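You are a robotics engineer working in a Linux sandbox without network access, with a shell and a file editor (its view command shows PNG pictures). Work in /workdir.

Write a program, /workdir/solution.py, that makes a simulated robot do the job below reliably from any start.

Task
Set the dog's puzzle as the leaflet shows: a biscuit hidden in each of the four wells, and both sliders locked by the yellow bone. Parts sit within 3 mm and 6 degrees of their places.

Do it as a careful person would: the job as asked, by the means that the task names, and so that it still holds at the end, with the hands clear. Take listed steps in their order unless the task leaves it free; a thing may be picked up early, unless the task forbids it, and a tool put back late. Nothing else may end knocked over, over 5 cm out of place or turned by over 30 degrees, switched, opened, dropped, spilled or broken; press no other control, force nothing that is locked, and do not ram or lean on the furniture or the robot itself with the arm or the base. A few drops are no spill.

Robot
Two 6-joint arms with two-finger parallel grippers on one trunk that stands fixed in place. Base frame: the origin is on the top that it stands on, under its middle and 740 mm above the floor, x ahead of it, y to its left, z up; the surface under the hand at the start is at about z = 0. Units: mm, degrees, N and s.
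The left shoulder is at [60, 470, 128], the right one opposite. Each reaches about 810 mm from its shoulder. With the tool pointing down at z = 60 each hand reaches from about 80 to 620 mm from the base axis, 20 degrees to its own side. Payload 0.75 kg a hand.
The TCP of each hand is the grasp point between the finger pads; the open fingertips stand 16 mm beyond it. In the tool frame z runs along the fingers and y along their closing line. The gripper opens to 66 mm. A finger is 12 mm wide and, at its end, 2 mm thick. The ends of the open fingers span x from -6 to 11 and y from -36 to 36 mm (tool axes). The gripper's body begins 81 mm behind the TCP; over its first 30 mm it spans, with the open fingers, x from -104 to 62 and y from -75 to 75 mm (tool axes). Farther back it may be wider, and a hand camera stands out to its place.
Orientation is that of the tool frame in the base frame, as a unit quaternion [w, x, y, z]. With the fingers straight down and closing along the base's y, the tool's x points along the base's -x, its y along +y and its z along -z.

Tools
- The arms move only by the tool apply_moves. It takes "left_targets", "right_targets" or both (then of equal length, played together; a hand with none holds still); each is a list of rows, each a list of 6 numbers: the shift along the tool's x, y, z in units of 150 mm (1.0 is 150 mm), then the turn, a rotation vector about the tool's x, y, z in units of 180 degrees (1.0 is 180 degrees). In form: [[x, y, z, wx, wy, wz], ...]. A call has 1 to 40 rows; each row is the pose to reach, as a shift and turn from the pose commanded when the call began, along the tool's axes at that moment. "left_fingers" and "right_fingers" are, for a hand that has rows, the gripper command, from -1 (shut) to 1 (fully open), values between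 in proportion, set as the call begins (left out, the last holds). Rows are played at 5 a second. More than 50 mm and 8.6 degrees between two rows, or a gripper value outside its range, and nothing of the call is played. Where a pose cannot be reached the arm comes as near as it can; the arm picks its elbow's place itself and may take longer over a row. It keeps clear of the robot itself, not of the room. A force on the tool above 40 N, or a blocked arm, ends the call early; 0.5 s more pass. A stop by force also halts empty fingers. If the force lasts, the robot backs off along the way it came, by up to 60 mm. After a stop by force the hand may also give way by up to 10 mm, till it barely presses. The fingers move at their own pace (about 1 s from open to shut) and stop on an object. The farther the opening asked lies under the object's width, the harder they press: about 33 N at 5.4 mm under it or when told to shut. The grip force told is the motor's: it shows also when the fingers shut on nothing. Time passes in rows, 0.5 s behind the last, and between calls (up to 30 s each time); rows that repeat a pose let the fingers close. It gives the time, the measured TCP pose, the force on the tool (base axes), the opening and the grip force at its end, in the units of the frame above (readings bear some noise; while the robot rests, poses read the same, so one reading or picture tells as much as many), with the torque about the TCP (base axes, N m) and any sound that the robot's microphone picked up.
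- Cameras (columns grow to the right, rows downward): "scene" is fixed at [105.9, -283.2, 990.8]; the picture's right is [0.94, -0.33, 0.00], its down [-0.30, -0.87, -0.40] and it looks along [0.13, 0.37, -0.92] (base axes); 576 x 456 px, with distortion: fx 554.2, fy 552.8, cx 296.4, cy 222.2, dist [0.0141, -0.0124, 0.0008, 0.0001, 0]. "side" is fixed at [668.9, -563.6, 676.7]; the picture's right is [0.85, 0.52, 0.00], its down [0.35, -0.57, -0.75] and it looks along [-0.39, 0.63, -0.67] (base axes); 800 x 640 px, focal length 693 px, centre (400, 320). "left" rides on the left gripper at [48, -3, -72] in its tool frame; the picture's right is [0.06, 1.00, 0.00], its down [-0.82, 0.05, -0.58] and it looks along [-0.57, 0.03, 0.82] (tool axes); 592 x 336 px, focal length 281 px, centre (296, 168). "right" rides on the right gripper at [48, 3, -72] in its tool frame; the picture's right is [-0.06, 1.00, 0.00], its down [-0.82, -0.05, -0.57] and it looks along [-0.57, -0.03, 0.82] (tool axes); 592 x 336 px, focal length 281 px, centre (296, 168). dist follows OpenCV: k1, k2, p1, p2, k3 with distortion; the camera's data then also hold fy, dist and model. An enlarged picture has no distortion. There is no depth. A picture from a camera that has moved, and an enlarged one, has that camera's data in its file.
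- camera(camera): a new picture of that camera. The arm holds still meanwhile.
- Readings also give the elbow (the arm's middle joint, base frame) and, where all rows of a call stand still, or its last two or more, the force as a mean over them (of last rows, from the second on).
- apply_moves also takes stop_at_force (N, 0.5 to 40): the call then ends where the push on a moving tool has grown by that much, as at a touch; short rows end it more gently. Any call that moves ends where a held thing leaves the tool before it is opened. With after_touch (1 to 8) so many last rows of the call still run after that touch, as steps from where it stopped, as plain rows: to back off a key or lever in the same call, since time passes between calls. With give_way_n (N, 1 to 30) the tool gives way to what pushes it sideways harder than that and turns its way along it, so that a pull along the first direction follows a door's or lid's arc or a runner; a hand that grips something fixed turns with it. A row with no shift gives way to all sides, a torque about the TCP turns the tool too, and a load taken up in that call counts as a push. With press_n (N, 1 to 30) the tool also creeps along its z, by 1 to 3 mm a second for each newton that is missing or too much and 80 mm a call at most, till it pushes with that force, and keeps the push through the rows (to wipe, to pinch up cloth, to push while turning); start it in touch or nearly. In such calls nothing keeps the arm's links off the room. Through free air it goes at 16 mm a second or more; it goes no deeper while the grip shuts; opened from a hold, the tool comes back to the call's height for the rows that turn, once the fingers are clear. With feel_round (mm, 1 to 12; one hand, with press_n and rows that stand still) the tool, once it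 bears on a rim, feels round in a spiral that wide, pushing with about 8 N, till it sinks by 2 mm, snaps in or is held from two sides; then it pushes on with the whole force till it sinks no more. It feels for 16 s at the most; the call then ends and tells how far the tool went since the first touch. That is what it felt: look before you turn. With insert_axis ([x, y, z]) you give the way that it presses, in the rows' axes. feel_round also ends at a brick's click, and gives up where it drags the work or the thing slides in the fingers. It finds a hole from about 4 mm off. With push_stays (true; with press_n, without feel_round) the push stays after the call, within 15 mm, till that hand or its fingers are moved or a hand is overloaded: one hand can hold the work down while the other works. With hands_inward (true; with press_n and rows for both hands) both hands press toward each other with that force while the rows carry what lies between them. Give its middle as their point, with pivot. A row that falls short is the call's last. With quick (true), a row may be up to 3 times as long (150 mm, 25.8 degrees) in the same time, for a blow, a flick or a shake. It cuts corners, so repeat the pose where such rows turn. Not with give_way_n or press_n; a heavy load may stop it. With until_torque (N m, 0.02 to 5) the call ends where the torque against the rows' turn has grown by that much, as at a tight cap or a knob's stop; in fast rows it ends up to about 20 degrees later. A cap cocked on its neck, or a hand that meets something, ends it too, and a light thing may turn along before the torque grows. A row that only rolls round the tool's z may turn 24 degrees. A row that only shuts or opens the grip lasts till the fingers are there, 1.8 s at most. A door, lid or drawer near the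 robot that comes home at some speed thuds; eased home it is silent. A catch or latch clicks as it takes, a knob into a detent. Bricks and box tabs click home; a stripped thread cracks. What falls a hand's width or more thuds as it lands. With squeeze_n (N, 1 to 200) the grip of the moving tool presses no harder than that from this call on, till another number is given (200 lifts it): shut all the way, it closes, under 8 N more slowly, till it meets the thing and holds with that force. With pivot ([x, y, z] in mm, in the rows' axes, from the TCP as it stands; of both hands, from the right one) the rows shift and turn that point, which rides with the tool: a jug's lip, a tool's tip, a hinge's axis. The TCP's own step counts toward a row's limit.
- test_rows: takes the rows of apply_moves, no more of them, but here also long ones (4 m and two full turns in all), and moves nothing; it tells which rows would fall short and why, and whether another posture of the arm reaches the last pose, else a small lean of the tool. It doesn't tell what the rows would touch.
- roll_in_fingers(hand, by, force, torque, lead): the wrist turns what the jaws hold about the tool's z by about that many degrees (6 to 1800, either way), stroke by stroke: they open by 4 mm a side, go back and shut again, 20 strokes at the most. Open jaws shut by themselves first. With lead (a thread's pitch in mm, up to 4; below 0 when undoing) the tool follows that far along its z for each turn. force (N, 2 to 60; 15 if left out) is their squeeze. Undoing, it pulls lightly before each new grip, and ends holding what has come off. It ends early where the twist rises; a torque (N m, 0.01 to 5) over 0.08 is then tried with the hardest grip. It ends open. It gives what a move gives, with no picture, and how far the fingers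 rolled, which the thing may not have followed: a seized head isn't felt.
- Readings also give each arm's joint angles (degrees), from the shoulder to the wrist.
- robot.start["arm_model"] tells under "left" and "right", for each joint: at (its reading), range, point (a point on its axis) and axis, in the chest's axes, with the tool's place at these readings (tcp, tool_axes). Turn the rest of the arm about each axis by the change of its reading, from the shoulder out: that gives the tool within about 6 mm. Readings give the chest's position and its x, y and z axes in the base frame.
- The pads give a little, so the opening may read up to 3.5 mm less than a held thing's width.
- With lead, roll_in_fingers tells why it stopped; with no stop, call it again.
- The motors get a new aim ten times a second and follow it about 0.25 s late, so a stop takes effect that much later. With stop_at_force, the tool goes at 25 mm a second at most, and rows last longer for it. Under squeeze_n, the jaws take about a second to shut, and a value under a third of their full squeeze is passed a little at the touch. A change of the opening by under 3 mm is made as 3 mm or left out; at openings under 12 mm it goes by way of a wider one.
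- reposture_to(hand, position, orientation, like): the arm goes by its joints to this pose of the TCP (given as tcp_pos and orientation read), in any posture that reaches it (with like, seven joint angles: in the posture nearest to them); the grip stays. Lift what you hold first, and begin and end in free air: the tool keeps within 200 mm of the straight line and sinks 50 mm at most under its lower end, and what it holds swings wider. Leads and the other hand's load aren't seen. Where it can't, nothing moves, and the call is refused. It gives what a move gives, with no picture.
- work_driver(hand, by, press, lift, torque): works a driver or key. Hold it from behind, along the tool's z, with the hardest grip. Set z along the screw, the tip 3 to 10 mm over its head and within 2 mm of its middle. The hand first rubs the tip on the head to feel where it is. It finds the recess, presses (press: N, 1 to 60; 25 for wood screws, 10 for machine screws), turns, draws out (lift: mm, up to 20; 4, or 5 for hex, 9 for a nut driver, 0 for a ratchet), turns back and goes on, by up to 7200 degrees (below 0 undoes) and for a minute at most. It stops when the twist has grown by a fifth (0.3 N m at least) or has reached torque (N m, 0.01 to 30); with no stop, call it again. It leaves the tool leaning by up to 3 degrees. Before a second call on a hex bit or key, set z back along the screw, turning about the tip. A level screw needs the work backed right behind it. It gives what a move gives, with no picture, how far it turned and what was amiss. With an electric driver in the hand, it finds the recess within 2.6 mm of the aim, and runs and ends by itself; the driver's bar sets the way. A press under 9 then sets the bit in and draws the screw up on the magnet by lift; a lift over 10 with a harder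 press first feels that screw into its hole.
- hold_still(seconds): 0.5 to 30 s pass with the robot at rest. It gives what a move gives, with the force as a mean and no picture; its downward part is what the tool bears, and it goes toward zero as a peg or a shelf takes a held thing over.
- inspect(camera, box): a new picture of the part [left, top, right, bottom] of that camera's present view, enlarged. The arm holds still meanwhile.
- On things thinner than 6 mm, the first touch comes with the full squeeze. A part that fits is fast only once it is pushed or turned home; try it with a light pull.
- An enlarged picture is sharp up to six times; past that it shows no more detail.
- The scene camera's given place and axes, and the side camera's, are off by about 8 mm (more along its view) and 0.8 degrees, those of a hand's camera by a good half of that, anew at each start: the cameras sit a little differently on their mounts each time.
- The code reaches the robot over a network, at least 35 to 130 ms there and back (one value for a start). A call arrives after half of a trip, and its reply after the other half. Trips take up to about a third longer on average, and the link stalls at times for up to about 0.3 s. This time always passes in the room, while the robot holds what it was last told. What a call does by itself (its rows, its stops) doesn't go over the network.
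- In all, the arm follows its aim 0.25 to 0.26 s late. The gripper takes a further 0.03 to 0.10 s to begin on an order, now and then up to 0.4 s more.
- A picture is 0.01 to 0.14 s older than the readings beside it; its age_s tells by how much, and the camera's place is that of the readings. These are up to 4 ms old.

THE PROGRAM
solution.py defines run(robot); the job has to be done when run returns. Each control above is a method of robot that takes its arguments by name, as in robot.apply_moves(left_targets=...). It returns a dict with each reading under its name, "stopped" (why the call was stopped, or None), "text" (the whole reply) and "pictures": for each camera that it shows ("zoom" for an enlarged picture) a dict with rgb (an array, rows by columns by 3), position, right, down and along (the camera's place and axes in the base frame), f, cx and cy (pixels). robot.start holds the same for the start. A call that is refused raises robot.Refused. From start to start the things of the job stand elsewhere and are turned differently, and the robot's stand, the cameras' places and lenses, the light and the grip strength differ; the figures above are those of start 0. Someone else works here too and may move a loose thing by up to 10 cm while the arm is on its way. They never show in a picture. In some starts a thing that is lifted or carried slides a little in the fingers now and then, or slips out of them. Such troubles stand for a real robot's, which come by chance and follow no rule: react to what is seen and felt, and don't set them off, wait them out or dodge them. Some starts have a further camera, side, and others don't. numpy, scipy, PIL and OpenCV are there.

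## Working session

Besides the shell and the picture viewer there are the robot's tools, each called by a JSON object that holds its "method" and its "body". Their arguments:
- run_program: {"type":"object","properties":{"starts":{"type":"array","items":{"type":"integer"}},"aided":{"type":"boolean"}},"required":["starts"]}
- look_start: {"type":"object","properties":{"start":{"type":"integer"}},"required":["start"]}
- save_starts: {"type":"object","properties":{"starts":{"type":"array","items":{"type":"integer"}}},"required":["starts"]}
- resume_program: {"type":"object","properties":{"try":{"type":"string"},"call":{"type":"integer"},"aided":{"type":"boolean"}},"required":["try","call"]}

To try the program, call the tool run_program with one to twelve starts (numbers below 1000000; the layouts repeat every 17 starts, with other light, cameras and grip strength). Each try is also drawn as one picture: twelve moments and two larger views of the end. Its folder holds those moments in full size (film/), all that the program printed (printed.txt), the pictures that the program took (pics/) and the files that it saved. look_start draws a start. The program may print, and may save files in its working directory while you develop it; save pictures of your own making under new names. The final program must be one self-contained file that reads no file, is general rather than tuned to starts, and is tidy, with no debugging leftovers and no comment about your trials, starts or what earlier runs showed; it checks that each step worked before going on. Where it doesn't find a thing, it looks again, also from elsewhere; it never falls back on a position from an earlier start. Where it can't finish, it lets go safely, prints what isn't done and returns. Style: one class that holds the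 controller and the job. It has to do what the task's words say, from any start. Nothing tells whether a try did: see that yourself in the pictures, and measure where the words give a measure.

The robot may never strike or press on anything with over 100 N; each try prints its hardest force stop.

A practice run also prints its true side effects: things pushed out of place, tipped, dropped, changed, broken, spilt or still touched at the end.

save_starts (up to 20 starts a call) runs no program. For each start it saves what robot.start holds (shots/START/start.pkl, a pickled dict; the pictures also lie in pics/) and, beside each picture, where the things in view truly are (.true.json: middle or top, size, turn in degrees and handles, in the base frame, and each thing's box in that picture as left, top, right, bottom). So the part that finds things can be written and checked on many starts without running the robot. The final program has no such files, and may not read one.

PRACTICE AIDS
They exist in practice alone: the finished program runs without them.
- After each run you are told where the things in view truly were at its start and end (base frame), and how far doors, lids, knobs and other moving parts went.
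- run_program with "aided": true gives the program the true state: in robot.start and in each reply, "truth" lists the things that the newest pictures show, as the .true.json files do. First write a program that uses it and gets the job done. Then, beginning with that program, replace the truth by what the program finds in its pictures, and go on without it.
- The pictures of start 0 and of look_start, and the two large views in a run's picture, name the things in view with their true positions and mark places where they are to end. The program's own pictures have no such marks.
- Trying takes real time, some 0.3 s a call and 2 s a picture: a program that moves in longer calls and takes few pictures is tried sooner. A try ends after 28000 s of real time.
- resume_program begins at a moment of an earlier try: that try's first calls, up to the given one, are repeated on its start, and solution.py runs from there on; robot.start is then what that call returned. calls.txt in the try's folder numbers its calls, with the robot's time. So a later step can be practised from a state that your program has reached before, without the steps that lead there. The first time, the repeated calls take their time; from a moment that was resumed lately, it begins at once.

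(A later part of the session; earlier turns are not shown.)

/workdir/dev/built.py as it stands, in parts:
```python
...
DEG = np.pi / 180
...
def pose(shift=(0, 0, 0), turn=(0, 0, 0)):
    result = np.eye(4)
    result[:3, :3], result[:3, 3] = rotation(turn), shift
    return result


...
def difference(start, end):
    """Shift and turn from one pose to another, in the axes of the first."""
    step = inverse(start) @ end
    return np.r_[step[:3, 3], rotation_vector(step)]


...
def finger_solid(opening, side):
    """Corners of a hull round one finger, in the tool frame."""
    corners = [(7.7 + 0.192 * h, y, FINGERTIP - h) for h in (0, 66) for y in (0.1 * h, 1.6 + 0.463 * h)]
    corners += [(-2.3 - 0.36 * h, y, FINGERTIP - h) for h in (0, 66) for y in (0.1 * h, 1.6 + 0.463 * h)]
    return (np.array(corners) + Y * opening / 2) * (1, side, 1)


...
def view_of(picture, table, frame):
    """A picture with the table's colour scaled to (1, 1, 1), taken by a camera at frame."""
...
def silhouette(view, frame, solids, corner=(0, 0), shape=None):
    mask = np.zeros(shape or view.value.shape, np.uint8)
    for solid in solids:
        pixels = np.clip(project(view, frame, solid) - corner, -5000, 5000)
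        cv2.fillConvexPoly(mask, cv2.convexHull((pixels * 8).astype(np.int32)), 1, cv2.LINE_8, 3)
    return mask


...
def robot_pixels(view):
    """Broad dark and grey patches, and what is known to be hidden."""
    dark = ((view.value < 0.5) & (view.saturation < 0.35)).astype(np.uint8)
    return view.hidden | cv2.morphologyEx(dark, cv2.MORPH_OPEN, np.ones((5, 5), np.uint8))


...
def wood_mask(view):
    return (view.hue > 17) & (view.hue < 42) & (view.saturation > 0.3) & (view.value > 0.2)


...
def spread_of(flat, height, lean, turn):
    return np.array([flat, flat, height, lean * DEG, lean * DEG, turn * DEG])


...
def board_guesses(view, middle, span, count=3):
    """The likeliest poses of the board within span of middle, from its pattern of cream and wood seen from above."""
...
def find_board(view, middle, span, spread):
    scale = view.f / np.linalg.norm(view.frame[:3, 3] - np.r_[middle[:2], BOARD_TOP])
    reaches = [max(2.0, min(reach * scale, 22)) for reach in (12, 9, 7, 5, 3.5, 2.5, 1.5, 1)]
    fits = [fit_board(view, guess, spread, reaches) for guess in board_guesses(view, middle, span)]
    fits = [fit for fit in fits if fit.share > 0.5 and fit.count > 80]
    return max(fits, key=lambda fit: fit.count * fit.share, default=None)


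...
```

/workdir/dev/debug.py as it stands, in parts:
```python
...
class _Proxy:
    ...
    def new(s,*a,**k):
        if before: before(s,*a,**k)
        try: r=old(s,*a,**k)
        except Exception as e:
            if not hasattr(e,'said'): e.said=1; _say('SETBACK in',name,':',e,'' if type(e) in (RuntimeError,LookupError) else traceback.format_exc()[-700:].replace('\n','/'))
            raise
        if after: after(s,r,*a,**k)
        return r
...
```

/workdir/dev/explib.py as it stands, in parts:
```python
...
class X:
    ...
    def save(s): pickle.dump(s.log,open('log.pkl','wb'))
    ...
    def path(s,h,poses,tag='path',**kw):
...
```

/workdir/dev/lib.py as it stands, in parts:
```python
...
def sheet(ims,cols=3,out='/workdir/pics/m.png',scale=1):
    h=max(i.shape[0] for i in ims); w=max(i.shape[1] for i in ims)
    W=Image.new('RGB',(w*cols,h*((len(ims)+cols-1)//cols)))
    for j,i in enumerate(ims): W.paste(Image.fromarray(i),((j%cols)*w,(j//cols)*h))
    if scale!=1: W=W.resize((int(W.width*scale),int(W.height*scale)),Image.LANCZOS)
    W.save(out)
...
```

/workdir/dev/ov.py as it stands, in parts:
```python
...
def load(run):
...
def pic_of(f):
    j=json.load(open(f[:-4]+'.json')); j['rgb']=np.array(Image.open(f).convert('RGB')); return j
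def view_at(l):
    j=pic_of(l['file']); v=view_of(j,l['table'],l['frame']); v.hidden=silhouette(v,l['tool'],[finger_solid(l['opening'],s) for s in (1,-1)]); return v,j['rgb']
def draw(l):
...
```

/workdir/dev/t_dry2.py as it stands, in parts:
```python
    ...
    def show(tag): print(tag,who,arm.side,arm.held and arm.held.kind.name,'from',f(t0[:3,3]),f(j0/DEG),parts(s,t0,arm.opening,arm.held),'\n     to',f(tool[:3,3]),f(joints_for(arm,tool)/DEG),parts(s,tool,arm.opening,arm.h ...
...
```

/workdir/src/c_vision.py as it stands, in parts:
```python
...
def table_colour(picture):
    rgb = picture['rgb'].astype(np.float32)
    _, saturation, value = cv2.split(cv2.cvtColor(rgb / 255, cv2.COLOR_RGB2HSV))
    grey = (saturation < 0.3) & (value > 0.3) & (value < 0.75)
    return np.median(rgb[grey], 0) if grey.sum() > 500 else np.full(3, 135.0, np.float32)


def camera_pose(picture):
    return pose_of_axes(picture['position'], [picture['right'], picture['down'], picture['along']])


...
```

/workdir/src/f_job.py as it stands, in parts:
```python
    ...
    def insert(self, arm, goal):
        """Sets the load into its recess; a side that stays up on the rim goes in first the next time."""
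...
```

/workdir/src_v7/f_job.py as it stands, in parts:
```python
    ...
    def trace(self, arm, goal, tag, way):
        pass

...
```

```bash
cd /workdir && python3 - <<'E'
from PIL import Image
ims=[Image.open(f'runs/035_start7/pics/{n}_left.png') for n in ('036','038','041','043','046')]
W=Image.new('RGB',(592*2,336*3))
for i,m in enumerate(ims): W.paste(m,((i%2)*592,(i//2)*336))
W.paste(Image.open('runs/035_start7/pics/033_scene.png').resize((425,336)),(592,672))
W.save('/tmp/a.png')
E
sed -n 150,300p src/c_vision.py
```

```text
def fit_mount(view, opening):
    """The camera's true pose in the tool frame, from the outline of the fingers; view.frame is the given one."""
    edges = finger_edges(opening)
    fits = [fit_edges(view, view.rgb, lambda frame: edge_outline(view, frame, edges), pose(view.frame[:3, :3] @ shift),
                      spread_of(8, 8, 0.6, 0.6), (24, 16, 12, 9, 7, 5, 3, 2, 2), 0.14, view.hidden, pose())
            for shift in grid((-6, 0, 6), (-6, 0, 6), (-10, 0, 10))]
    return max(fits, key=lambda fit: fit.count)


# ---------------------------------------------------------------- the board

def in_sight(view, board, points):
    """Which points of the board's frame the board itself doesn't hide."""
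    ways = unit(transform(inverse(board), view.frame[:3, 3]) - points)
    rays = points[:, None] + ways[:, None] * np.arange(1.5, 45, 1.5)[:, None]
    return (board_height(rays[..., 0], rays[..., 1]) < rays[..., 2]).all(1)


def fit_board(view, start, spread, reaches):
    edges = BOARD_EDGES[in_sight(view, start, BOARD_EDGES[:, :3])]
    coloured = (view.saturation > 0.35) & ((view.hue < 14) | (view.hue > 60))
    return fit_edges(view, view.rgb, lambda frame: edge_outline(view, frame, edges), start, spread, reaches, 0.03,
                     grown(robot_pixels(view) | coloured, 2))


def board_guesses(view, middle, span, count=3):
    """The likeliest poses of the board within span of middle, from its pattern of cream and wood seen from above."""
    cell, half = 3.0, 50
    steps = np.arange(-half - int(span / cell), half + int(span / cell) + 1) * cell
    ground = np.c_[grid(steps, steps) + middle[:2], np.full(len(steps) ** 2, BOARD_TOP)]
    pixels = project(view, pose(), ground).reshape(len(steps), len(steps), 2)
    warmth = 1 - view.rgb[..., 2] / np.maximum(view.rgb[..., 0], 0.05)
    plain = (view.saturation < 0.3) & (view.value > 0.6)
    cream = plain * np.clip((warmth - 0.04) / 0.06, 0, 1) * np.clip((view.value - 0.85) / 0.3, 0, 1)
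    layers = np.dstack([cream, wood_mask(view), plain - cream]) * (robot_pixels(view) == 0)[..., None]
    plan = sample(layers.astype(np.float32), pixels)
    local = np.c_[grid(*[np.arange(-half, half + 1) * cell] * 2), np.zeros((2 * half + 1) ** 2)]
    found = []
    for yaw in np.arange(0, 360, 6) * DEG:
        x, y, _ = (local @ rotation(Z * yaw)).T
        height, rim = board_height(x, y), (abs(x) < 123) & (abs(y) < 110)
        pattern = np.select([height[:, None] == BOARD_TOP, height[:, None] > 0, rim[:, None]],
                            [(1, -1.5, -1), (-1.5, 2, -1.5), (-2, -0.2, 0.3)], 0.0)
        score = cv2.matchTemplate(plan, pattern.reshape(2 * half + 1, -1, 3).astype(np.float32), cv2.TM_CCORR)
        i, j = np.unravel_index(score.argmax(), score.shape)
        found.append((score[i, j], pose((middle[0] + steps[i + half], middle[1] + steps[j + half], 0), Z * yaw)))
    guesses = []
    for score, frame in sorted(found, key=lambda item: -item[0]):
        gaps = [difference(frame, other) for other in guesses]
        if score > 0 and all(np.hypot(gap[0], gap[1]) > 25 or abs(gap[5]) > 20 * DEG for gap in gaps):
            guesses.append(frame)
    return guesses[:count]


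def find_board(view, middle, span, spread):
    scale = view.f / np.linalg.norm(view.frame[:3, 3] - np.r_[middle[:2], BOARD_TOP])
    reaches = [max(2.0, min(reach * scale, 22)) for reach in (12, 9, 7, 5, 3.5, 2.5, 1.5, 1)]
    fits = [fit_board(view, guess, spread, reaches) for guess in board_guesses(view, middle, span)]
    fits = [fit for fit in fits if fit.share > 0.5 and fit.count > 80]
    return max(fits, key=lambda fit: fit.count * fit.share, default=None)


# ---------------------------------------------------------------- the leaflet

def find_leaflet(view):
    """The leaflet's pose and how well it shows: print on its face, paper against the table along its lower edges."""
    free = grown(robot_pixels(view), 3) == 0
    paper = np.minimum(view.value, 1.5) + 2.5 * (1 - view.rgb[..., 2] / np.maximum(view.rgb[..., 0], 0.05))
    paper = cv2.blur(np.where(free & (view.saturation < 0.25), paper, -100).astype(np.float32), (3, 3))
    paper[paper < 0] = np.nan
    ink = (abs(view.value - cv2.GaussianBlur(view.value, (0, 0), 2)) > 0.05) & free
    ink = np.where(free, np.clip(cv2.blur(ink.astype(np.float32), (21, 21)) * 25 - 1, -1, 1), 0).astype(np.float32)
    foot = X * np.linspace(-0.95, 0.95, 14)[:, None] * LEAFLET_HALF
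    flank = LEAFLET_TOP * np.linspace(0.05, 0.7, 6)[:, None]
    rim = np.vstack([foot, flank + X * LEAFLET_HALF, flank - X * LEAFLET_HALF])
    inward = np.vstack([np.tile(unit(LEAFLET_TOP), (14, 1)), np.tile(-X, (6, 1)), np.tile(X, (6, 1))])
    face = grid((-0.75, -0.25, 0.25, 0.75), (0.15, 0.45, 0.75)) @ np.array([X * LEAFLET_HALF, LEAFLET_TOP])

    def best_of(places, yaws, gap):
        best = (-np.inf, 0.0, places[0])
        for yaw in yaws:
            facing = places[places @ rotation(Z * yaw)[:2, 1] > 0.5 * np.linalg.norm(places, axis=1)]
            if len(facing):
                spots, turn = np.c_[facing, np.zeros(len(facing))][:, None], rotation(-Z * yaw)
                inner, outer = (sample(paper, project(view, pose(), spots + (rim + s * gap * inward) @ turn), np.nan)
                                for s in (1, -1))
                scores = np.nansum(np.clip((inner - outer) / 0.2, -1, 1), axis=1) / len(rim)
                scores += 0.4 * sample(ink, project(view, pose(), spots + face @ turn)).mean(1)
                best = max(best, (scores.max(), yaw, facing[scores.argmax()]), key=lambda item: item[0])
        return best

    _, yaw, place = best_of(grid(np.arange(-400, 750, 12), np.arange(-450, 450, 12)), np.arange(0, 360, 5) * DEG, 14)
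    score, yaw, place = best_of(place + grid(*[np.arange(-24, 25, 3)] * 2), yaw + np.arange(-5, 6) * DEG, 7)
    return Record(pose=pose((*place, 0), Z * yaw), score=score)


# ---------------------------------------------------------------- the loose parts

def colour_contrast(view, kind):
    return np.maximum(view.rgb @ np.array(kind.tint, np.float32), 0) / (0.35 + 0.65 * view.rgb.mean(2))


def without_wood(view, board):
    """The view with the board's wood and its deep shadows turned white, which leaves the more orange biscuits."""
    brown = wood_mask(view) & (grown(silhouette(view, board, [BOARD_SOLID]), 8) > 0)
    yellow, lit = cv2.blur(view.hue - 20 * view.saturation, (3, 3)), view.value > 0.5
    usual = np.clip(np.median(yellow[brown & lit]), 21.5, 26) if (brown & lit).any() else 23
    wood = brown & ((yellow > usual - 3.5) | ~lit)
    return altered(view, rgb=np.where(wood[..., None], np.float32(1), view.rgb), saturation=view.saturation * ~wood,
                   value=np.where(wood, np.float32(1), view.value))


def overlap(view, frame, kind, mask, hidden):
    """How well a part at frame accounts for the pixels of its colour, and what share of it is in sight."""
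    pixels = project(view, frame, np.vstack(kind.solids))
    low, high = np.floor(pixels.min(0)).astype(int) - 4, np.ceil(pixels.max(0)).astype(int) + 5
    if (high - low).max() > 1500:
        return 0.0, 0.0
    window = np.dstack(np.meshgrid(np.arange(low[0], high[0]), np.arange(low[1], high[1])))
    shape = silhouette(view, frame, kind.solids, low, window.shape[:2]) > 0
    free, coloured = sample(hidden, window, 1) == 0, sample(mask, window) > 0
    either = ((shape | coloured) & free).sum()
    return (shape & coloured & free).sum() / max(either, 1), (shape & free).sum() / max(shape.sum(), 1)


def fit_part(view, kind, start, spread, reach, board=None):
    """Fits a part within about reach of start; with the board's pose, by what stands out of the board.

    hug is the share of its outline with its colour inside and none outside; afloat counts the points of the outline
    that show although the board should hide them.
    """
    def outline(frame):
        rows = points, pixels, normals, _ = solid_outline(view, frame, kind.solids)
        if board is None:
            return rows
        seen = in_sight(view, board, transform(inverse(board) @ frame, points)) | (sample(mask, pixels + normals) > 0)
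        return [row[seen] for row in rows]

    hidden, mask = robot_pixels(view), colour_mask(view, kind).astype(np.uint8)
    scale = view.f / np.linalg.norm(view.frame[:3, 3] - start[:3, 3])
    reaches = [max(2.0, min(reach * scale * share, 20)) for share in (1, 0.7, 0.5, 0.3)]
    contrast, near_hidden = colour_contrast(view, kind), grown(hidden, 3)
    flat = np.minimum(contrast, 0.3) + 0.3 * cv2.GaussianBlur(mask.astype(np.float32), (0, 0), 1)
    fit = fit_edges(view, flat, outline, start, spread, reaches, 0.03, near_hidden)
    fit = fit_edges(view, contrast, outline, fit.pose, spread, (2.5, 2), 0.03, near_hidden, start)
    fit.match, fit.seen = overlap(view, fit.pose, kind, mask, grown(hidden, 2))
    points, pixels, normals, _ = outline(fit.pose)
    fit.hug = fit.afloat = 0
    if fit.count:
```

View /tmp/a.png

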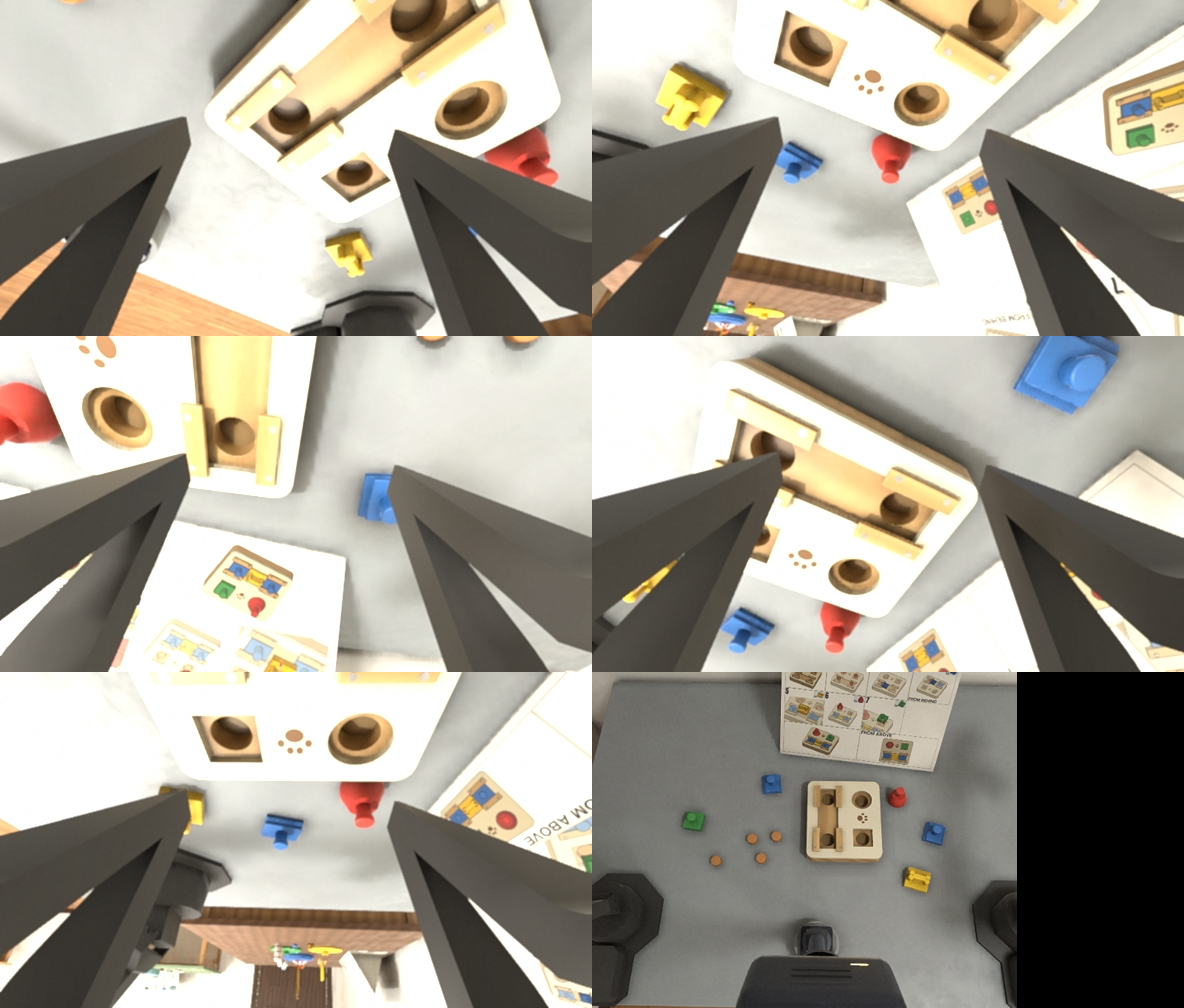

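```bash
cd /workdir && python3 build.py && ls dev && sed -n 1,110p src/c_vision.py
```

```text
1785 lines
an1.py
an2.py
an3.py
an4.py
an5.py
an6.py
an7.py
b005.pkl
bstat.py
bt.py
built.py
cams.pkl
colors.py
crop.py
crop2.py
crop3.py
cs.py
debug.py
drift.py
drift2.py
drift3.py
dry_a.txt
dry_b.txt
ends
ends.py
exp_drag.py
exp_drop.py
exp_ins.py
exp_ins2.py
exp_reach.py
exp_watch.py
explib.py
few.png
fin.py
fingfit.py
geom.pkl
geomfit.py
ins.py
ins2.py
ins3.py
kin.py
known_new.txt
known_old.txt
lib.py
mount6.npy
mounts.pkl
ov.py
partfit.py
rect.py
summ.py
t_bis.py
t_bis2.py
t_board005.py
t_down.py
t_drift.py
t_drift2.py
t_dry.py
t_dry2.py
t_dry3.py
t_grip.py
t_grip2.py
t_hold.py
t_hue.py
t_hue2.py
t_ins.py
t_insp.py
t_kick.py
t_kin.py
t_leaf0.py
t_mask.py
t_mount.py
t_mount2.py
t_mount3.py
t_mount4.py
t_mount5.py
t_mount6.py
t_mount7.py
t_pick.py
t_reach.py
t_room.py
t_seat.py
t_shift.py
t_str.py
t_str2.py
t_str3.py
t_stub.py
t_survey.py
t_way.py
t_way2.py
t_well.py
well.npy
wt.py


# ---------------------------------------------------------------- pictures

def table_colour(picture):
    rgb = picture['rgb'].astype(np.float32)
    _, saturation, value = cv2.split(cv2.cvtColor(rgb / 255, cv2.COLOR_RGB2HSV))
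    grey = (saturation < 0.3) & (value > 0.3) & (value < 0.75)
    return np.median(rgb[grey], 0) if grey.sum() > 500 else np.full(3, 135.0, np.float32)


def camera_pose(picture):
    return pose_of_axes(picture['position'], [picture['right'], picture['down'], picture['along']])


def view_of(picture, table, frame):
    """A picture with the table's colour scaled to (1, 1, 1), taken by a camera at frame."""
    rgb = cv2.GaussianBlur(picture['rgb'].astype(np.float32), (0, 0), 0.7) / table
    hue, saturation, value = cv2.split(cv2.cvtColor(rgb, cv2.COLOR_RGB2HSV))
    return Record(rgb=rgb, hue=np.where(hue > 300, hue - 360, hue), saturation=saturation, value=value, frame=frame,
                  f=picture['f'], centre=np.array([picture['cx'], picture['cy']]) - 0.5,
                  hidden=np.zeros(value.shape, np.uint8))


def project(view, frame, points):
    local = transform(inverse(view.frame) @ frame, points)
    return view.centre + view.f * local[..., :2] / np.maximum(local[..., 2:], 1.0)


def on_plane(view, pixel, height):
    ray = view.frame[:3, :3] @ np.r_[(pixel - view.centre) / view.f, 1]
    return view.frame[:3, 3] + ray * (height - view.frame[2, 3]) / min(ray[2], -0.05)


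def sample(image, pixels, outside=0):
    pixels = np.clip(pixels, -100, 5000).astype(np.float32)
    flat = pixels if pixels.ndim == 3 else pixels[None]
    values = cv2.remap(image, flat, None, cv2.INTER_LINEAR, borderMode=cv2.BORDER_CONSTANT, borderValue=(outside,) * 3)
    return values if pixels.ndim == 3 else values[0]


def silhouette(view, frame, solids, corner=(0, 0), shape=None):
    mask = np.zeros(shape or view.value.shape, np.uint8)
    for solid in solids:
        pixels = np.clip(project(view, frame, solid) - corner, -5000, 5000)
        cv2.fillConvexPoly(mask, cv2.convexHull((pixels * 8).astype(np.int32)), 1, cv2.LINE_8, 3)
    return mask


def grown(mask, pixels):
    return cv2.dilate(mask.astype(np.uint8), cv2.getStructuringElement(cv2.MORPH_ELLIPSE, (2 * pixels + 1,) * 2))


def robot_pixels(view):
    """Broad dark and grey patches, and what is known to be hidden."""
    dark = ((view.value < 0.5) & (view.saturation < 0.35)).astype(np.uint8)
    return view.hidden | cv2.morphologyEx(dark, cv2.MORPH_OPEN, np.ones((5, 5), np.uint8))


def colour_mask(view, kind):
    return (view.hue > kind.hue[0]) & (view.hue < kind.hue[1]) & (view.saturation > kind.palest) & (view.value > 0.2)


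def wood_mask(view):
    return (view.hue > 17) & (view.hue < 42) & (view.saturation > 0.3) & (view.value > 0.2)


# ---------------------------------------------------------------- fitting shapes to edges

def edge_offsets(image, pixels, normals, reach, polar, least):
    """How far along each normal the nearest strong edge lies, and whether there is one."""
    steps = np.arange(-reach - 1, reach + 1.01, 0.5)
    line = pixels[:, None] + normals[:, None] * steps[:, None]
    aside = (normals[:, ::-1] * (1.2, -1.2))[:, None]
    profile = sum(sample(image, line + side * aside, np.nan) for side in (-1, 0, 1)) / 3
    slope = np.nan_to_num(profile[:, 2:] - profile[:, :-2]).reshape(len(pixels), len(steps) - 2, -1)
    strength = np.linalg.norm(slope, axis=2) * (slope.sum(2) * np.reshape(polar, (-1, 1)) >= 0)
    before, middle, after = strength[:, :-2], strength[:, 1:-1], strength[:, 2:]
    score = middle * (middle >= before) * (middle >= after) * np.exp(-0.8 * (steps[2:-2] / reach) ** 2)
    rows, best = np.arange(len(pixels)), score.argmax(1)
    a, b, c = before[rows, best], middle[rows, best], after[rows, best]
    fine = np.clip(0.5 * (a - c) / np.minimum(a - 2 * b + c, -1e-6), -1, 1)
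    return steps[2:-2][best] + 0.5 * fine, (score.max(1) > 0) & (b > least)


def edge_outline(view, frame, edges):
    points = edges[:, :3]
    pixels = project(view, frame, points)
    normals = unit(project(view, frame, points + 0.1 * edges[:, 3:6]) - pixels)[:, ::-1] * (1, -1)
    side = ((project(view, frame, points + 0.1 * edges[:, 6:9]) - pixels) * normals).sum(1)
    return points, pixels, normals * np.sign(side)[:, None], edges[:, 9]


def solid_outline(view, frame, solids):
    """Points on the outline of a union of convex solids, with normals that point into it."""
    hulls = []
    for solid in solids:
        pixels = project(view, frame, solid)
        ring = cv2.convexHull(pixels.astype(np.float32), returnPoints=False)[:, 0]
        sides = np.roll(pixels[ring], -1, 0) - pixels[ring]
        hulls.append((solid[ring], pixels[ring], np.linalg.norm(sides, axis=1), unit(sides)[:, ::-1] * (-1, 1)))
    spacing = max(2.0, max(hull[2].sum() for hull in hulls) / 160)
    points, normals = [], []
    for corners, _, lengths, inward in hulls:
        run = np.r_[0, np.cumsum(lengths)]
        at = np.arange(spacing / 2, run[-1], spacing)
        side = np.searchsorted(run, at, 'right') - 1
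        share = ((at - run[side]) / lengths[side])[:, None]
        ring = corners[side] * (1 - share) + np.roll(corners, -1, 0)[side] * share
        pixels, free = project(view, frame, ring), np.ones(len(ring), bool)
```

```bash
cd /workdir && cat dev/lib.py 2>/dev/null | head -60; cat build.py
```

```text
import sys,pickle,glob,json,time
sys.path.insert(0,'/workdir')
import build
open('/workdir/dev/built.py','w').write(build.source())
from built import *
from PIL import Image
np.set_printoptions(precision=2,suppress=True,linewidth=200,sign=' ',floatmode='fixed')
def dots(im,pix,col=(255,0,0),r=14):
    for p in pix:
        if abs(p).max()<3000: cv2.circle(im,(int(p[0]*16),int(p[1]*16)),r,col,-1,cv2.LINE_AA,4)
    return im
def sheet(ims,cols=3,out='/workdir/pics/m.png',scale=1):
    h=max(i.shape[0] for i in ims); w=max(i.shape[1] for i in ims)
    W=Image.new('RGB',(w*cols,h*((len(ims)+cols-1)//cols)))
    for j,i in enumerate(ims): W.paste(Image.fromarray(i),((j%cols)*w,(j//cols)*h))
    if scale!=1: W=W.resize((int(W.width*scale),int(W.height*scale)),Image.LANCZOS)
    W.save(out)
def show(d): return np.r_[d[:3],d[3:]/DEG]
def truth(i):
    T={}
    for f in glob.glob(f'/workdir/shots/{i}/pics/*.true.json'):
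        for t in json.load(open(f))['things']: T[t['name'],tuple(t['centre'])]=t
    return list(T.values())
import glob,sys
def source(extra=()):
    return ''.join(open(f).read() for f in sorted(glob.glob('/workdir/src/*.py')))+''.join('\n\n'+open(f).read() for f in extra)
if __name__=='__main__':
    s=source(sys.argv[1:]); compile(s,'solution.py','exec'); open('/workdir/solution.py','w').write(s); print(len(s.splitlines()),'lines')
```

```bash
cd /workdir/dev && cat t_board005.py | head -30; cat t_drift2.py | head -20; du -sh ../runs; ls ../runs | wc -l; cat ../runs/035_start7/calls.txt | head -50
```

```text
from lib import *
out={}; ims=[]
for run in sorted(glob.glob('runs/005_*')):
    log=pickle.load(open(run+'/log.pkl','rb')); s=log[0]; b=[t for t in s['truth'] if 'board' in t['name']][0]; B=pose((*b['centre'][:2],0),Z*b['yaw']*DEG)
    for h in('left','right'):
        p=s['pics'][h]; tool=pose_of_quaternion(s[h+'_tcp_pos'],s[h+'_orientation']); nom=inverse(tool)@camera_pose(p); tb=table_colour(p)
        M=inverse(fit_mount(view_of(p,tb,nom),s[h+'_width']).pose)@nom; rows=[]; t0=time.time(); bad=0
        for i,d in enumerate(log):
            if d['tag']=='picpose' and d['cam']==h:
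                r=log[i-1]; tool=pose_of_quaternion(r[h+'_tcp_pos'],r[h+'_orientation']); v=view_of(d['pics'][h],tb,tool@M)
                v.hidden=silhouette(v,tool,[finger_solid(r[h+'_width'],k) for k in(1,-1)])
                f=find_board(v,B[:3,3],60,spread_of(30,15,4,8))
                if f is None: bad+=1; ims.append(d['pics'][h]['rgb']); continue
                rows.append(dict(q=np.array(r[h+'_joint angles'])[[0,1,3,4,5,6]]*DEG,read=tool,seen=inverse(tool)@f.pose,doubt=f.doubt,share=f.share,count=f.count,force=r[h+'_ft_force']))
        print(run,h,len(rows),bad,np.percentile([r['share'] for r in rows],[0,50]),np.percentile([r['count'] for r in rows],[0,50]),(time.time()-t0)/22)
        out[run,h]=dict(rows=rows,B=B,model=s['arm_model'][h],chest=s['chest position'])
pickle.dump(out,open('dev/b005.pkl','wb'))
if ims: sheet(ims[:12])
import sys,re,glob,numpy as np,pickle
sys.path.insert(0,'/workdir'); from solution import WELLS
for d in sorted(sum((glob.glob(f'/workdir/runs/{a}_start*') for a in sys.argv[1:]),[])):
    try: L=pickle.load(open(d+'/looks.pkl','rb'))
    except Exception: continue
    T=open(d+'/trace.txt').read().splitlines()
    ins=[(int(t.split()[0]),np.array(m.group(1).split(),float)[:2],m.group(2)) for t in T for m in [re.search(r'INSPECT biscuit True.*?\[(.*?)\] true (\S+ \S+)',t)] if m]
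    hist={k:[] for k in range(4)}
    for l in L:
        for n,p in l['placed']:
            if n=='biscuit':
                k=int(np.linalg.norm(p[:2,3]-np.array(WELLS),axis=1).argmin()); o=p[:2,3]-WELLS[k]
                c=[i for i in ins if i[0]<l['call'] and abs(i[1]-o).max()<0.06]
                if abs(o).max()>1e-6 and c and (not hist[k] or hist[k][-1][0]!=c[-1][0]): hist[k].append(c[-1])
    first=next((int(t.split()[0]) for t in T if 'PLAN slider' in t),None)
    for k,h in hist.items():
        a=[i for i in h if first and i[0]<=first]; b=[i for i in h if first and i[0]>first]
        if a and b and np.linalg.norm(b[0][1]-a[-1][1])>1.5: print(d[14:],'well',k,'first slider at',first,'|',a[-1][0],a[-1][1],'true',a[-1][2],'->',b[0][0],b[0][1],'true',b[0][2],'n before',len(a))
8.6G	../runs
215
1 3.5 s apply_moves
2 4.3 s apply_moves
3 5.5 s apply_moves
4 5.6 s camera
5 7.2 s apply_moves
6 8.0 s apply_moves
7 9.2 s apply_moves
8 9.3 s camera
9 11.0 s apply_moves
10 11.8 s apply_moves
11 13.0 s apply_moves
12 13.1 s camera
13 15.6 s apply_moves
14 16.4 s apply_moves
15 17.6 s apply_moves
16 17.7 s camera
17 19.3 s apply_moves
18 20.1 s apply_moves
19 21.3 s apply_moves
20 21.4 s camera
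21 23.1 s apply_moves
22 23.9 s apply_moves
23 25.1 s apply_moves
24 25.2 s camera
25 26.7 s apply_moves
26 27.9 s apply_moves
27 28.0 s camera
28 29.7 s camera
29 37.9 s apply_moves
30 38.1 s camera
31 41.8 s apply_moves
32 41.9 s camera
33 45.5 s apply_moves
34 45.6 s camera
35 49.3 s apply_moves
36 49.4 s camera
37 52.1 s apply_moves
38 52.2 s camera
39 57.3 s apply_moves
40 61.3 s apply_moves
41 61.5 s camera
42 65.0 s apply_moves
43 65.2 s camera
44 68.8 s apply_moves
45 68.9 s camera
46 70.2 s apply_moves
47 72.7 s apply_moves
48 73.7 s apply_moves
49 74.8 s apply_moves
50 74.9 s camera
```

```bash
cd /workdir/dev && cat t_insp.py | head -30; cat ov.py | head -30; ls -d ../runs/0{29,30,31,32,33,34,35}_* | wc -l
```

```text
from ov import *
import re,built
ims=[]
for run in sys.argv[2:]:
    L,m=load(run)
    for line in open(f'/workdir/runs/{run}/trace.txt'):
        if 'INSPECT' not in line: continue
        c=int(line.split()[0]); l=L[c]; n,p=l['placed'][-1]; kind=KIND[n]
        if (sys.argv[1]=='b')!=(kind is BISCUIT): continue
        v,im=view_at(l); im=im.copy()
        hid=v.hidden.copy()
        for n2,p2 in l['placed']:
            if n2!='biscuit': v.hidden=v.hidden|grown(silhouette(v,l['board']@p2,KIND[n2].solids),1)
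        b=fit_board(v,levelled(l['board']),spread_of(8,1,.3,4),(20,14,9,6,4,2,2)).pose; v.hidden=hid
        sp=np.array([5 if kind is SLIDER else 0.7,0.7,0.3,0.3*DEG,0.3*DEG,1*DEG if kind.period else 1e-3])
        if kind is BISCUIT: sp=spread_of(2,.3,.3,.1)
        f=fit_part(v,kind,b@p,sp,4 if kind is SLIDER else 2.5,b)
        bad=[fit_part(v,kind,b@p@pose(s,t),sp,4 if kind is SLIDER else 2.5,b).share for s,t in (((0,2,-4),X*-.16),((0,-2,-4),X*.16),((2,0,-4),Y*.16),((-2,0,-4),Y*-.16))] if 0 else ''
        print(run[-6:],c,n,'share %.2f n %d match %.2f'%(f.share,f.count,f.match),show(difference(b@p,f.pose)),line.split('true')[1].strip(),bad)
        o=solid_outline(v,f.pose,kind.solids); ok=in_sight(v,b,transform(inverse(b)@f.pose,o[0]))
        ctr=project(v,f.pose,Z*10).astype(int); big=cv2.resize(im,None,fx=2,fy=2,interpolation=cv2.INTER_CUBIC)
        dots(big,o[1][ok]*2+.5,(255,255,255),14); big=cv2.copyMakeBorder(big,200,200,200,200,0)
        r=70 if kind is BISCUIT else 150
        crop=big[ctr[1]*2+200-r:ctr[1]*2+200+r,ctr[0]*2+200-r:ctr[0]*2+200+r].copy(); cv2.putText(crop,f'{c} {f.share:.2f}',(3,15),0,.5,(255,0,0),1); ims.append(crop)
sheet(ims,10 if sys.argv[1]=='b' else 5)
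from lib import *
KIND={k.name:k for k in KINDS}
def load(run):
    d=f'/workdir/runs/{run}'; L=pickle.load(open(d+'/looks.pkl','rb'))
    files=sorted(glob.glob(d+'/pics/*_left.png')+glob.glob(d+'/pics/*_right.png'))
    out={}
    calls=[l.split() for l in open(d+'/calls.txt')]
    allp=sorted(f for f in glob.glob(d+'/pics/*.png') if not f.split('/')[-1].startswith('000'))
    cams=[int(c[0]) for c in calls if c[-1]=='camera']
    m=dict(zip(cams,allp))
    for t in open(d+'/trace.txt'):
        if 'restated' in t and 'moved [0.0 0.0 0.0 0.0 0.0 0.0]' in t and run<'025':
            r=int(t.split()[0]); m={c+(c>=r):f for c,f in m.items()}
    for l in L:
        if l['call'] in m: l['file']=m[l['call']]; out[l['call']]=l
    return out,m
def pic_of(f):
    j=json.load(open(f[:-4]+'.json')); j['rgb']=np.array(Image.open(f).convert('RGB')); return j
def view_at(l):
    j=pic_of(l['file']); v=view_of(j,l['table'],l['frame']); v.hidden=silhouette(v,l['tool'],[finger_solid(l['opening'],s) for s in (1,-1)]); return v,j['rgb']
def draw(l):
    v,im=view_at(l); im=im.copy()
    if l['board'] is not None: dots(im,project(v,l['board'],BOARD_EDGES[in_sight(v,l['board'],BOARD_EDGES[:,:3]),:3]),(255,0,255),10)
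    things=[(n,p,(0,255,255)) for n,p in l['loose']]+[(n,l['board']@p,(0,0,0)) for n,p in l['placed']]
    if l['held']: things.append((l['held'][0],l['tool']@l['held'][1],(255,255,255)))
    for n,p,c in things:
        if transform(inverse(v.frame),p[:3,3])[2]>30: dots(im,solid_outline(v,p,KIND[n].solids)[1],c,11)
    cv2.putText(im,str(l['call']),(5,20),0,0.6,(255,0,0),2)
    return im
if __name__=='__main__':
52
```

```bash
cd /workdir/dev && cat > t_guess.py <<'E'
from ov import *
import built,os
def data():
    out=[]
    for d in sorted(glob.glob('/workdir/runs/0[23]*_start*')):
        run=d.split('/')[-1]
        if run<'026' or not os.path.exists(d+'/looks.pkl'): continue
        try: L,m=load(run)
        except Exception: continue
        T=open(d+'/trace.txt').read().splitlines(); c=[int(t.split()[0]) for t in T if ' CAL ' in t]
        if not c: continue
        out+=[(run,l) for k,l in L.items() if k<=c[0] and l['board'] is not None]
    return out
if __name__=='__main__':
    D=data(); print(len(D)); R=[]
    for run,l in D:
        v,im=view_at(l); clip=(im.min(2)>=250).mean()
        f=find_board(v,l['board'][:3,3],130,spread_of(30,15,4,8))
        ok=bool(f and f.share>0.8 and f.count>150)
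        R.append(dict(run=run,l=l,clip=clip,ok=ok,pose=f.pose if ok else None,share=f and f.share))
        if not ok: print(run,l['call'],l['side'],'clip %.2f'%clip,l['table'],f and (round(f.share,2),f.count))
    pickle.dump(R,open('guess.pkl','wb')); print(np.percentile([r['clip'] for r in R],[50,75,90,95,99,100]))
E
time OMP_NUM_THREADS=1 python3 t_guess.py
```

```text
340
026_start84 21 right clip 0.00 [ 135.00  137.00  135.00] (np.float64(0.94), np.int64(112))
026_start84 25 right clip 0.00 [ 135.00  137.00  135.00] (np.float64(0.96), np.int64(145))
027_start1 23 right clip 0.00 [ 159.00  149.00  143.00] None
027_start7 14 left clip 0.09 [ 159.00  157.00  148.00] None
027_start7 16 left clip 0.24 [ 159.00  157.00  148.00] None
027_start7 20 left clip 0.18 [ 159.00  157.00  148.00] None
027_start7 22 left clip 0.22 [ 159.00  157.00  148.00] (np.float64(0.52), np.int64(183))
033_start86 23 right clip 0.01 [ 166.00  169.00  164.00] None
034_start101 21 right clip 0.00 [ 147.00  146.00  147.00] (np.float64(0.98), np.int64(95))
034_start101 25 right clip 0.00 [ 147.00  146.00  147.00] (np.float64(0.97), np.int64(138))
034_start106 14 left clip 0.01 [ 170.00  159.00  150.00] None
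034_start106 16 left clip 0.02 [ 170.00  159.00  150.00] None
034_start106 20 left clip 0.00 [ 170.00  159.00  150.00] None
034_start106 22 left clip 0.01 [ 170.00  159.00  150.00] None
[ 0.00  0.00  0.00  0.00  0.13  0.24]
real	3m45.935s
user	2m57.630s
sys	0m1.250s
```

```bash
cd /workdir/dev && cat > t_guess2.py <<'E'
from ov import *
R=pickle.load(open('guess.pkl','rb')); ims=[]
for r in R:
    if not r['ok'] and r['share'] is None and 'start7' not in r['run']:
        v,im=view_at(r['l']); im=draw(r['l']); ims.append(im)
        warmth = 1 - v.rgb[..., 2] / np.maximum(v.rgb[..., 0], 0.05)
        plain = (v.saturation < 0.3) & (v.value > 0.6)
        cream = plain * np.clip((warmth - 0.04) / 0.06, 0, 1) * np.clip((v.value - 0.85) / 0.3, 0, 1)
        ims.append((255*np.dstack([cream, wood_mask(v), plain - cream]) * (robot_pixels(v) == 0)[..., None]).astype(np.uint8))
sheet(ims,4,scale=0.6)
E
python3 t_guess2.py
```

```text
(no output)
```

View /workdir/pics/m.png

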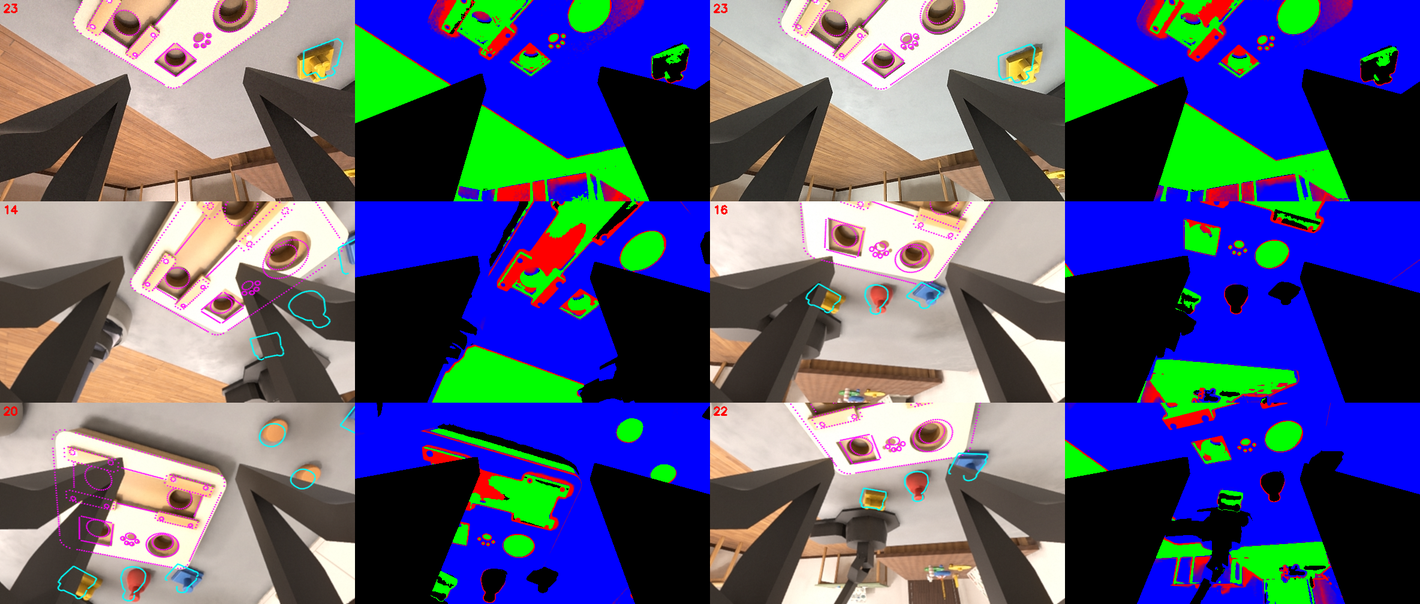

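```bash
cd /workdir && python3 - <<'E'
p='src/c_vision.py'; s=open(p).read()
old="""                  hidden=np.zeros(value.shape, np.uint8))
"""
new="""                  glare=picture['rgb'].max(2) > 247, hidden=np.zeros(value.shape, np.uint8))
"""
assert old in s; s=s.replace(old,new)
old="""    plain = (view.saturation < 0.3) & (view.value > 0.6)
    cream = plain * np.clip((warmth - 0.04) / 0.06, 0, 1) * np.clip((view.value - 0.85) / 0.3, 0, 1)
    layers = np.dstack([cream, wood_mask(view), plain - cream]) * (robot_pixels(view) == 0)[..., None]
"""
new="""    wood = wood_mask(view) | view.glare & (warmth > 0.18) & (view.hue > 17) & (view.hue < 90)
    plain = (view.saturation < 0.3) & (view.value > 0.6) & ~wood
    cream = plain * np.clip((warmth - 0.04) / 0.06, view.glare, 1) * np.clip((view.value - 0.85) / 0.3, 0, 1)
    layers = np.dstack([cream, wood, plain - cream]) * (robot_pixels(view) == 0)[..., None]
"""
assert old in s; s=s.replace(old,new)
open(p,'w').write(s)
E
cd dev; cat > t_guess3.py <<'E'
from ov import *
import built,importlib.util
old={}; exec(''.join(open(f).read() for f in sorted(glob.glob('/workdir/src_v9/*.py'))),old)
R=pickle.load(open('guess.pkl','rb')); gain=float(sys.argv[1]); n=np.zeros(3,int); tot=0
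for r in R[::int(sys.argv[2])]:
    l=r['l']; j=pic_of(l['file']); j['rgb']=np.clip(j['rgb']*gain,0,255).astype(np.uint8)
    v=view_of(j,l['table']*gain,l['frame']); v.hidden=silhouette(v,l['tool'],[finger_solid(l['opening'],s) for s in (1,-1)])
    ref=r['pose'] if r['ok'] else l['board']
    def rank(G):
        for k,g in enumerate(G):
            d=difference(ref,g)
            if np.hypot(d[0],d[1])<35 and abs(d[5])<12*DEG: return k
        return 9
    a=rank(old['board_guesses'](v,l['board'][:3,3],130)); b=rank(board_guesses(v,l['board'][:3,3],130)); tot+=1; n+=(a==9,b==9,b>0)
    if (gain==1 and a) or b: print(r['run'],l['call'],a,b)
print(gain,tot,'old miss, new miss, new not first',n)
E
(OMP_NUM_THREADS=1 python3 t_guess3.py 1 1 > /tmp/g1.txt &) ; sleep 3; OMP_NUM_THREADS=1 python3 t_guess3.py 1.3 1 | tail -25; sleep 8; cat /tmp/g1.txt
```

```text
1.3 340 old miss, new miss, new not first [ 71   0   0]
027_start1 23 9 0
027_start7 14 9 0
027_start7 16 9 0
027_start7 20 9 0
027_start7 22 9 0
033_start86 23 9 0
034_start106 14 9 0
034_start106 16 9 0
034_start106 20 9 0
034_start106 22 9 0
1.0 340 old miss, new miss, new not first [ 10   0   0]
```

```bash
cd /workdir/dev && cat t_survey.py | head -40; ls ../shots | wc -l; time OMP_NUM_THREADS=1 python3 t_survey.py 2>&1 | tail -30
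```

```text
from lib import *
NAME={'dog biscuit':'biscuit','blue slider':'slider','yellow bone block':'bone','red round cover':'round cover','green square cover':'square cover'}
ims=[]
for i in range(17):
  s=pickle.load(open(f'shots/{i}/start.pkl','rb')); T=truth(i)
  for c in sys.argv[1:]:
    p=s['pictures'][c]; v=view_of(p,table_colour(p),camera_pose(p)); im=p['rgb'].copy(); t0=time.time()
    b=[t for t in T if 'board' in t['name']][0]; B=pose((*b['centre'][:2],0),Z*b['yaw']*DEG)
    f=find_board(v,np.array([280,0.]),400,spread_of(30,15,1,5)); t1=time.time()
    if f: v.frame=B@inverse(f.pose)@v.frame; print(i,c,show(difference(B,f.pose)),round(f.share,2),f.count,end=' ')
    else: print(i,c,'no board',end=' ')
    L=find_leaflet(v); t2=time.time(); l=[t for t in T if t['name']=='leaflet']
    print('leaflet',round(float(L.score),2),show(difference(pose((*l[0]['centre'][:2],0),Z*l[0]['yaw']*DEG)@pose(-Y*96.5),L.pose))[[0,1,5]] if l else L.pose[:2,3])
    C=LEAFLET_SOLID[[0,1,4,3,0]]; dots(im,project(v,L.pose,np.vstack([np.linspace(a,b,30) for a,b in zip(C,C[1:])])))
    v.hidden=grown(silhouette(v,B,[BOARD_SOLID])|silhouette(v,L.pose,[LEAFLET_SOLID]),1); o=''
    for n,k in [(k.name,k) for k in KINDS]:
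        for f in find_parts(v,k,0,4):
            dots(im,solid_outline(v,f.pose,k.solids)[1],(255,255,255),8)
            t=min([t for t in T if NAME.get(t['name'])==n],key=lambda t:np.linalg.norm(f.pose[:2,3]-t['centre'][:2]))
            o+=' %s %.0fmm %.0f° %.2f/%.2f;'%(n[:2],np.linalg.norm(f.pose[:2,3]-t['centre'][:2]),wrapped(heading(f.pose)-t['yaw']*DEG,k.period or .001)/DEG,f.match,f.share)
    print('   ',o,'t %.1f %.1f %.1f'%(t1-t0,t2-t1,time.time()-t2)); ims.append(im)
sheet(ims[:9]); sheet(ims[9:],out='pics/m2.png')
17
Traceback (most recent call last):
  File "/workdir/dev/t_survey.py", line 5, in <module>
    s=pickle.load(open(f'shots/{i}/start.pkl','rb')); T=truth(i)
                  ~~~~^^^^^^^^^^^^^^^^^^^^^^^^^^^^^
FileNotFoundError: [Errno 2] No such file or directory: 'shots/0/start.pkl'
real	0m0.495s
user	0m0.283s
sys	0m0.076s
```

```bash
cd /workdir/dev && cat > t_guess4.py <<'E'
from ov import *
old={}; exec(''.join(open(f).read() for f in sorted(glob.glob('/workdir/src_v9/*.py'))),old)
n=0; gl=[]
for d in sorted(glob.glob('/workdir/runs/0[23]*_start*'))[-110:]:
    for c in ('scene','side'):
        F=sorted(glob.glob(d+f'/pics/*_{c}.png'))
        if len(F)<2: continue
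        j=pic_of(F[1]); v=view_of(j,table_colour(pic_of(F[0])),camera_pose(j)); gl.append(v.glare.mean())
        if v.glare.mean()<0.0005: continue
        a=old['board_guesses'](v,np.array([280,0.]),400)[0]; b=board_guesses(v,np.array([280,0.]),400)[0]; n+=1
        if abs(difference(a,b)[:2]).max()>5: print(d,c,show(difference(a,b)),v.glare.mean())
print(n,len(gl),np.percentile(gl,[50,90,100]))
E
time OMP_NUM_THREADS=1 python3 t_guess4.py; cd ..; grep -n "Record(rgb" -A3 src/c_vision.py; python3 build.py dev/debug.py
```

```text
/workdir/runs/028_start1005 side [ 335.98 -383.98    0.00    0.00    0.00   -6.00] 0.043765625
30 218 [ 0.00  0.00  0.10]
20:    return Record(rgb=rgb, hue=np.where(hue > 300, hue - 360, hue), saturation=saturation, value=value, frame=frame,
21-                  f=picture['f'], centre=np.array([picture['cx'], picture['cy']]) - 0.5,
22-                  glare=picture['rgb'].max(2) > 247, hidden=np.zeros(value.shape, np.uint8))
23-
1898 lines
real	1m37.574s
user	1m13.862s
sys	0m1.986s
```

```bash
cd /workdir/dev && cat > /tmp/t.py <<'E'
import sys; sys.path.insert(0,'/workdir/dev')
from ov import *
old={}; exec(''.join(open(f).read() for f in sorted(glob.glob('/workdir/src_v9/*.py'))),old)
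d='/workdir/runs/028_start1005'; F=sorted(glob.glob(d+f'/pics/*_side.png'))
j=pic_of(F[1]); v=view_of(j,table_colour(pic_of(F[0])),camera_pose(j))
for g in (old['board_guesses'],board_guesses): print([show(difference(pose(),x))[[0,1,5]] for x in g(v,np.array([280,0.]),400)])
f=find_board(v,np.array([280,0.]),400,spread_of(30,15,1,5)); print(f.pose[:2,3],f.count,f.share)
sheet([j['rgb']],1)
E
python3 /tmp/t.py
```

```text
[array([ 664.00, -399.00,  174.00]), array([ 658.00, -345.00,   90.00]), array([ 667.00, -333.00,    0.00])]
[array([ 370.00,   18.00,  168.00]), array([ 670.00, -399.00,  180.00]), array([367.00,  18.00, -12.00])]
[ 363.21   12.80] 765 0.9610552763819096
```

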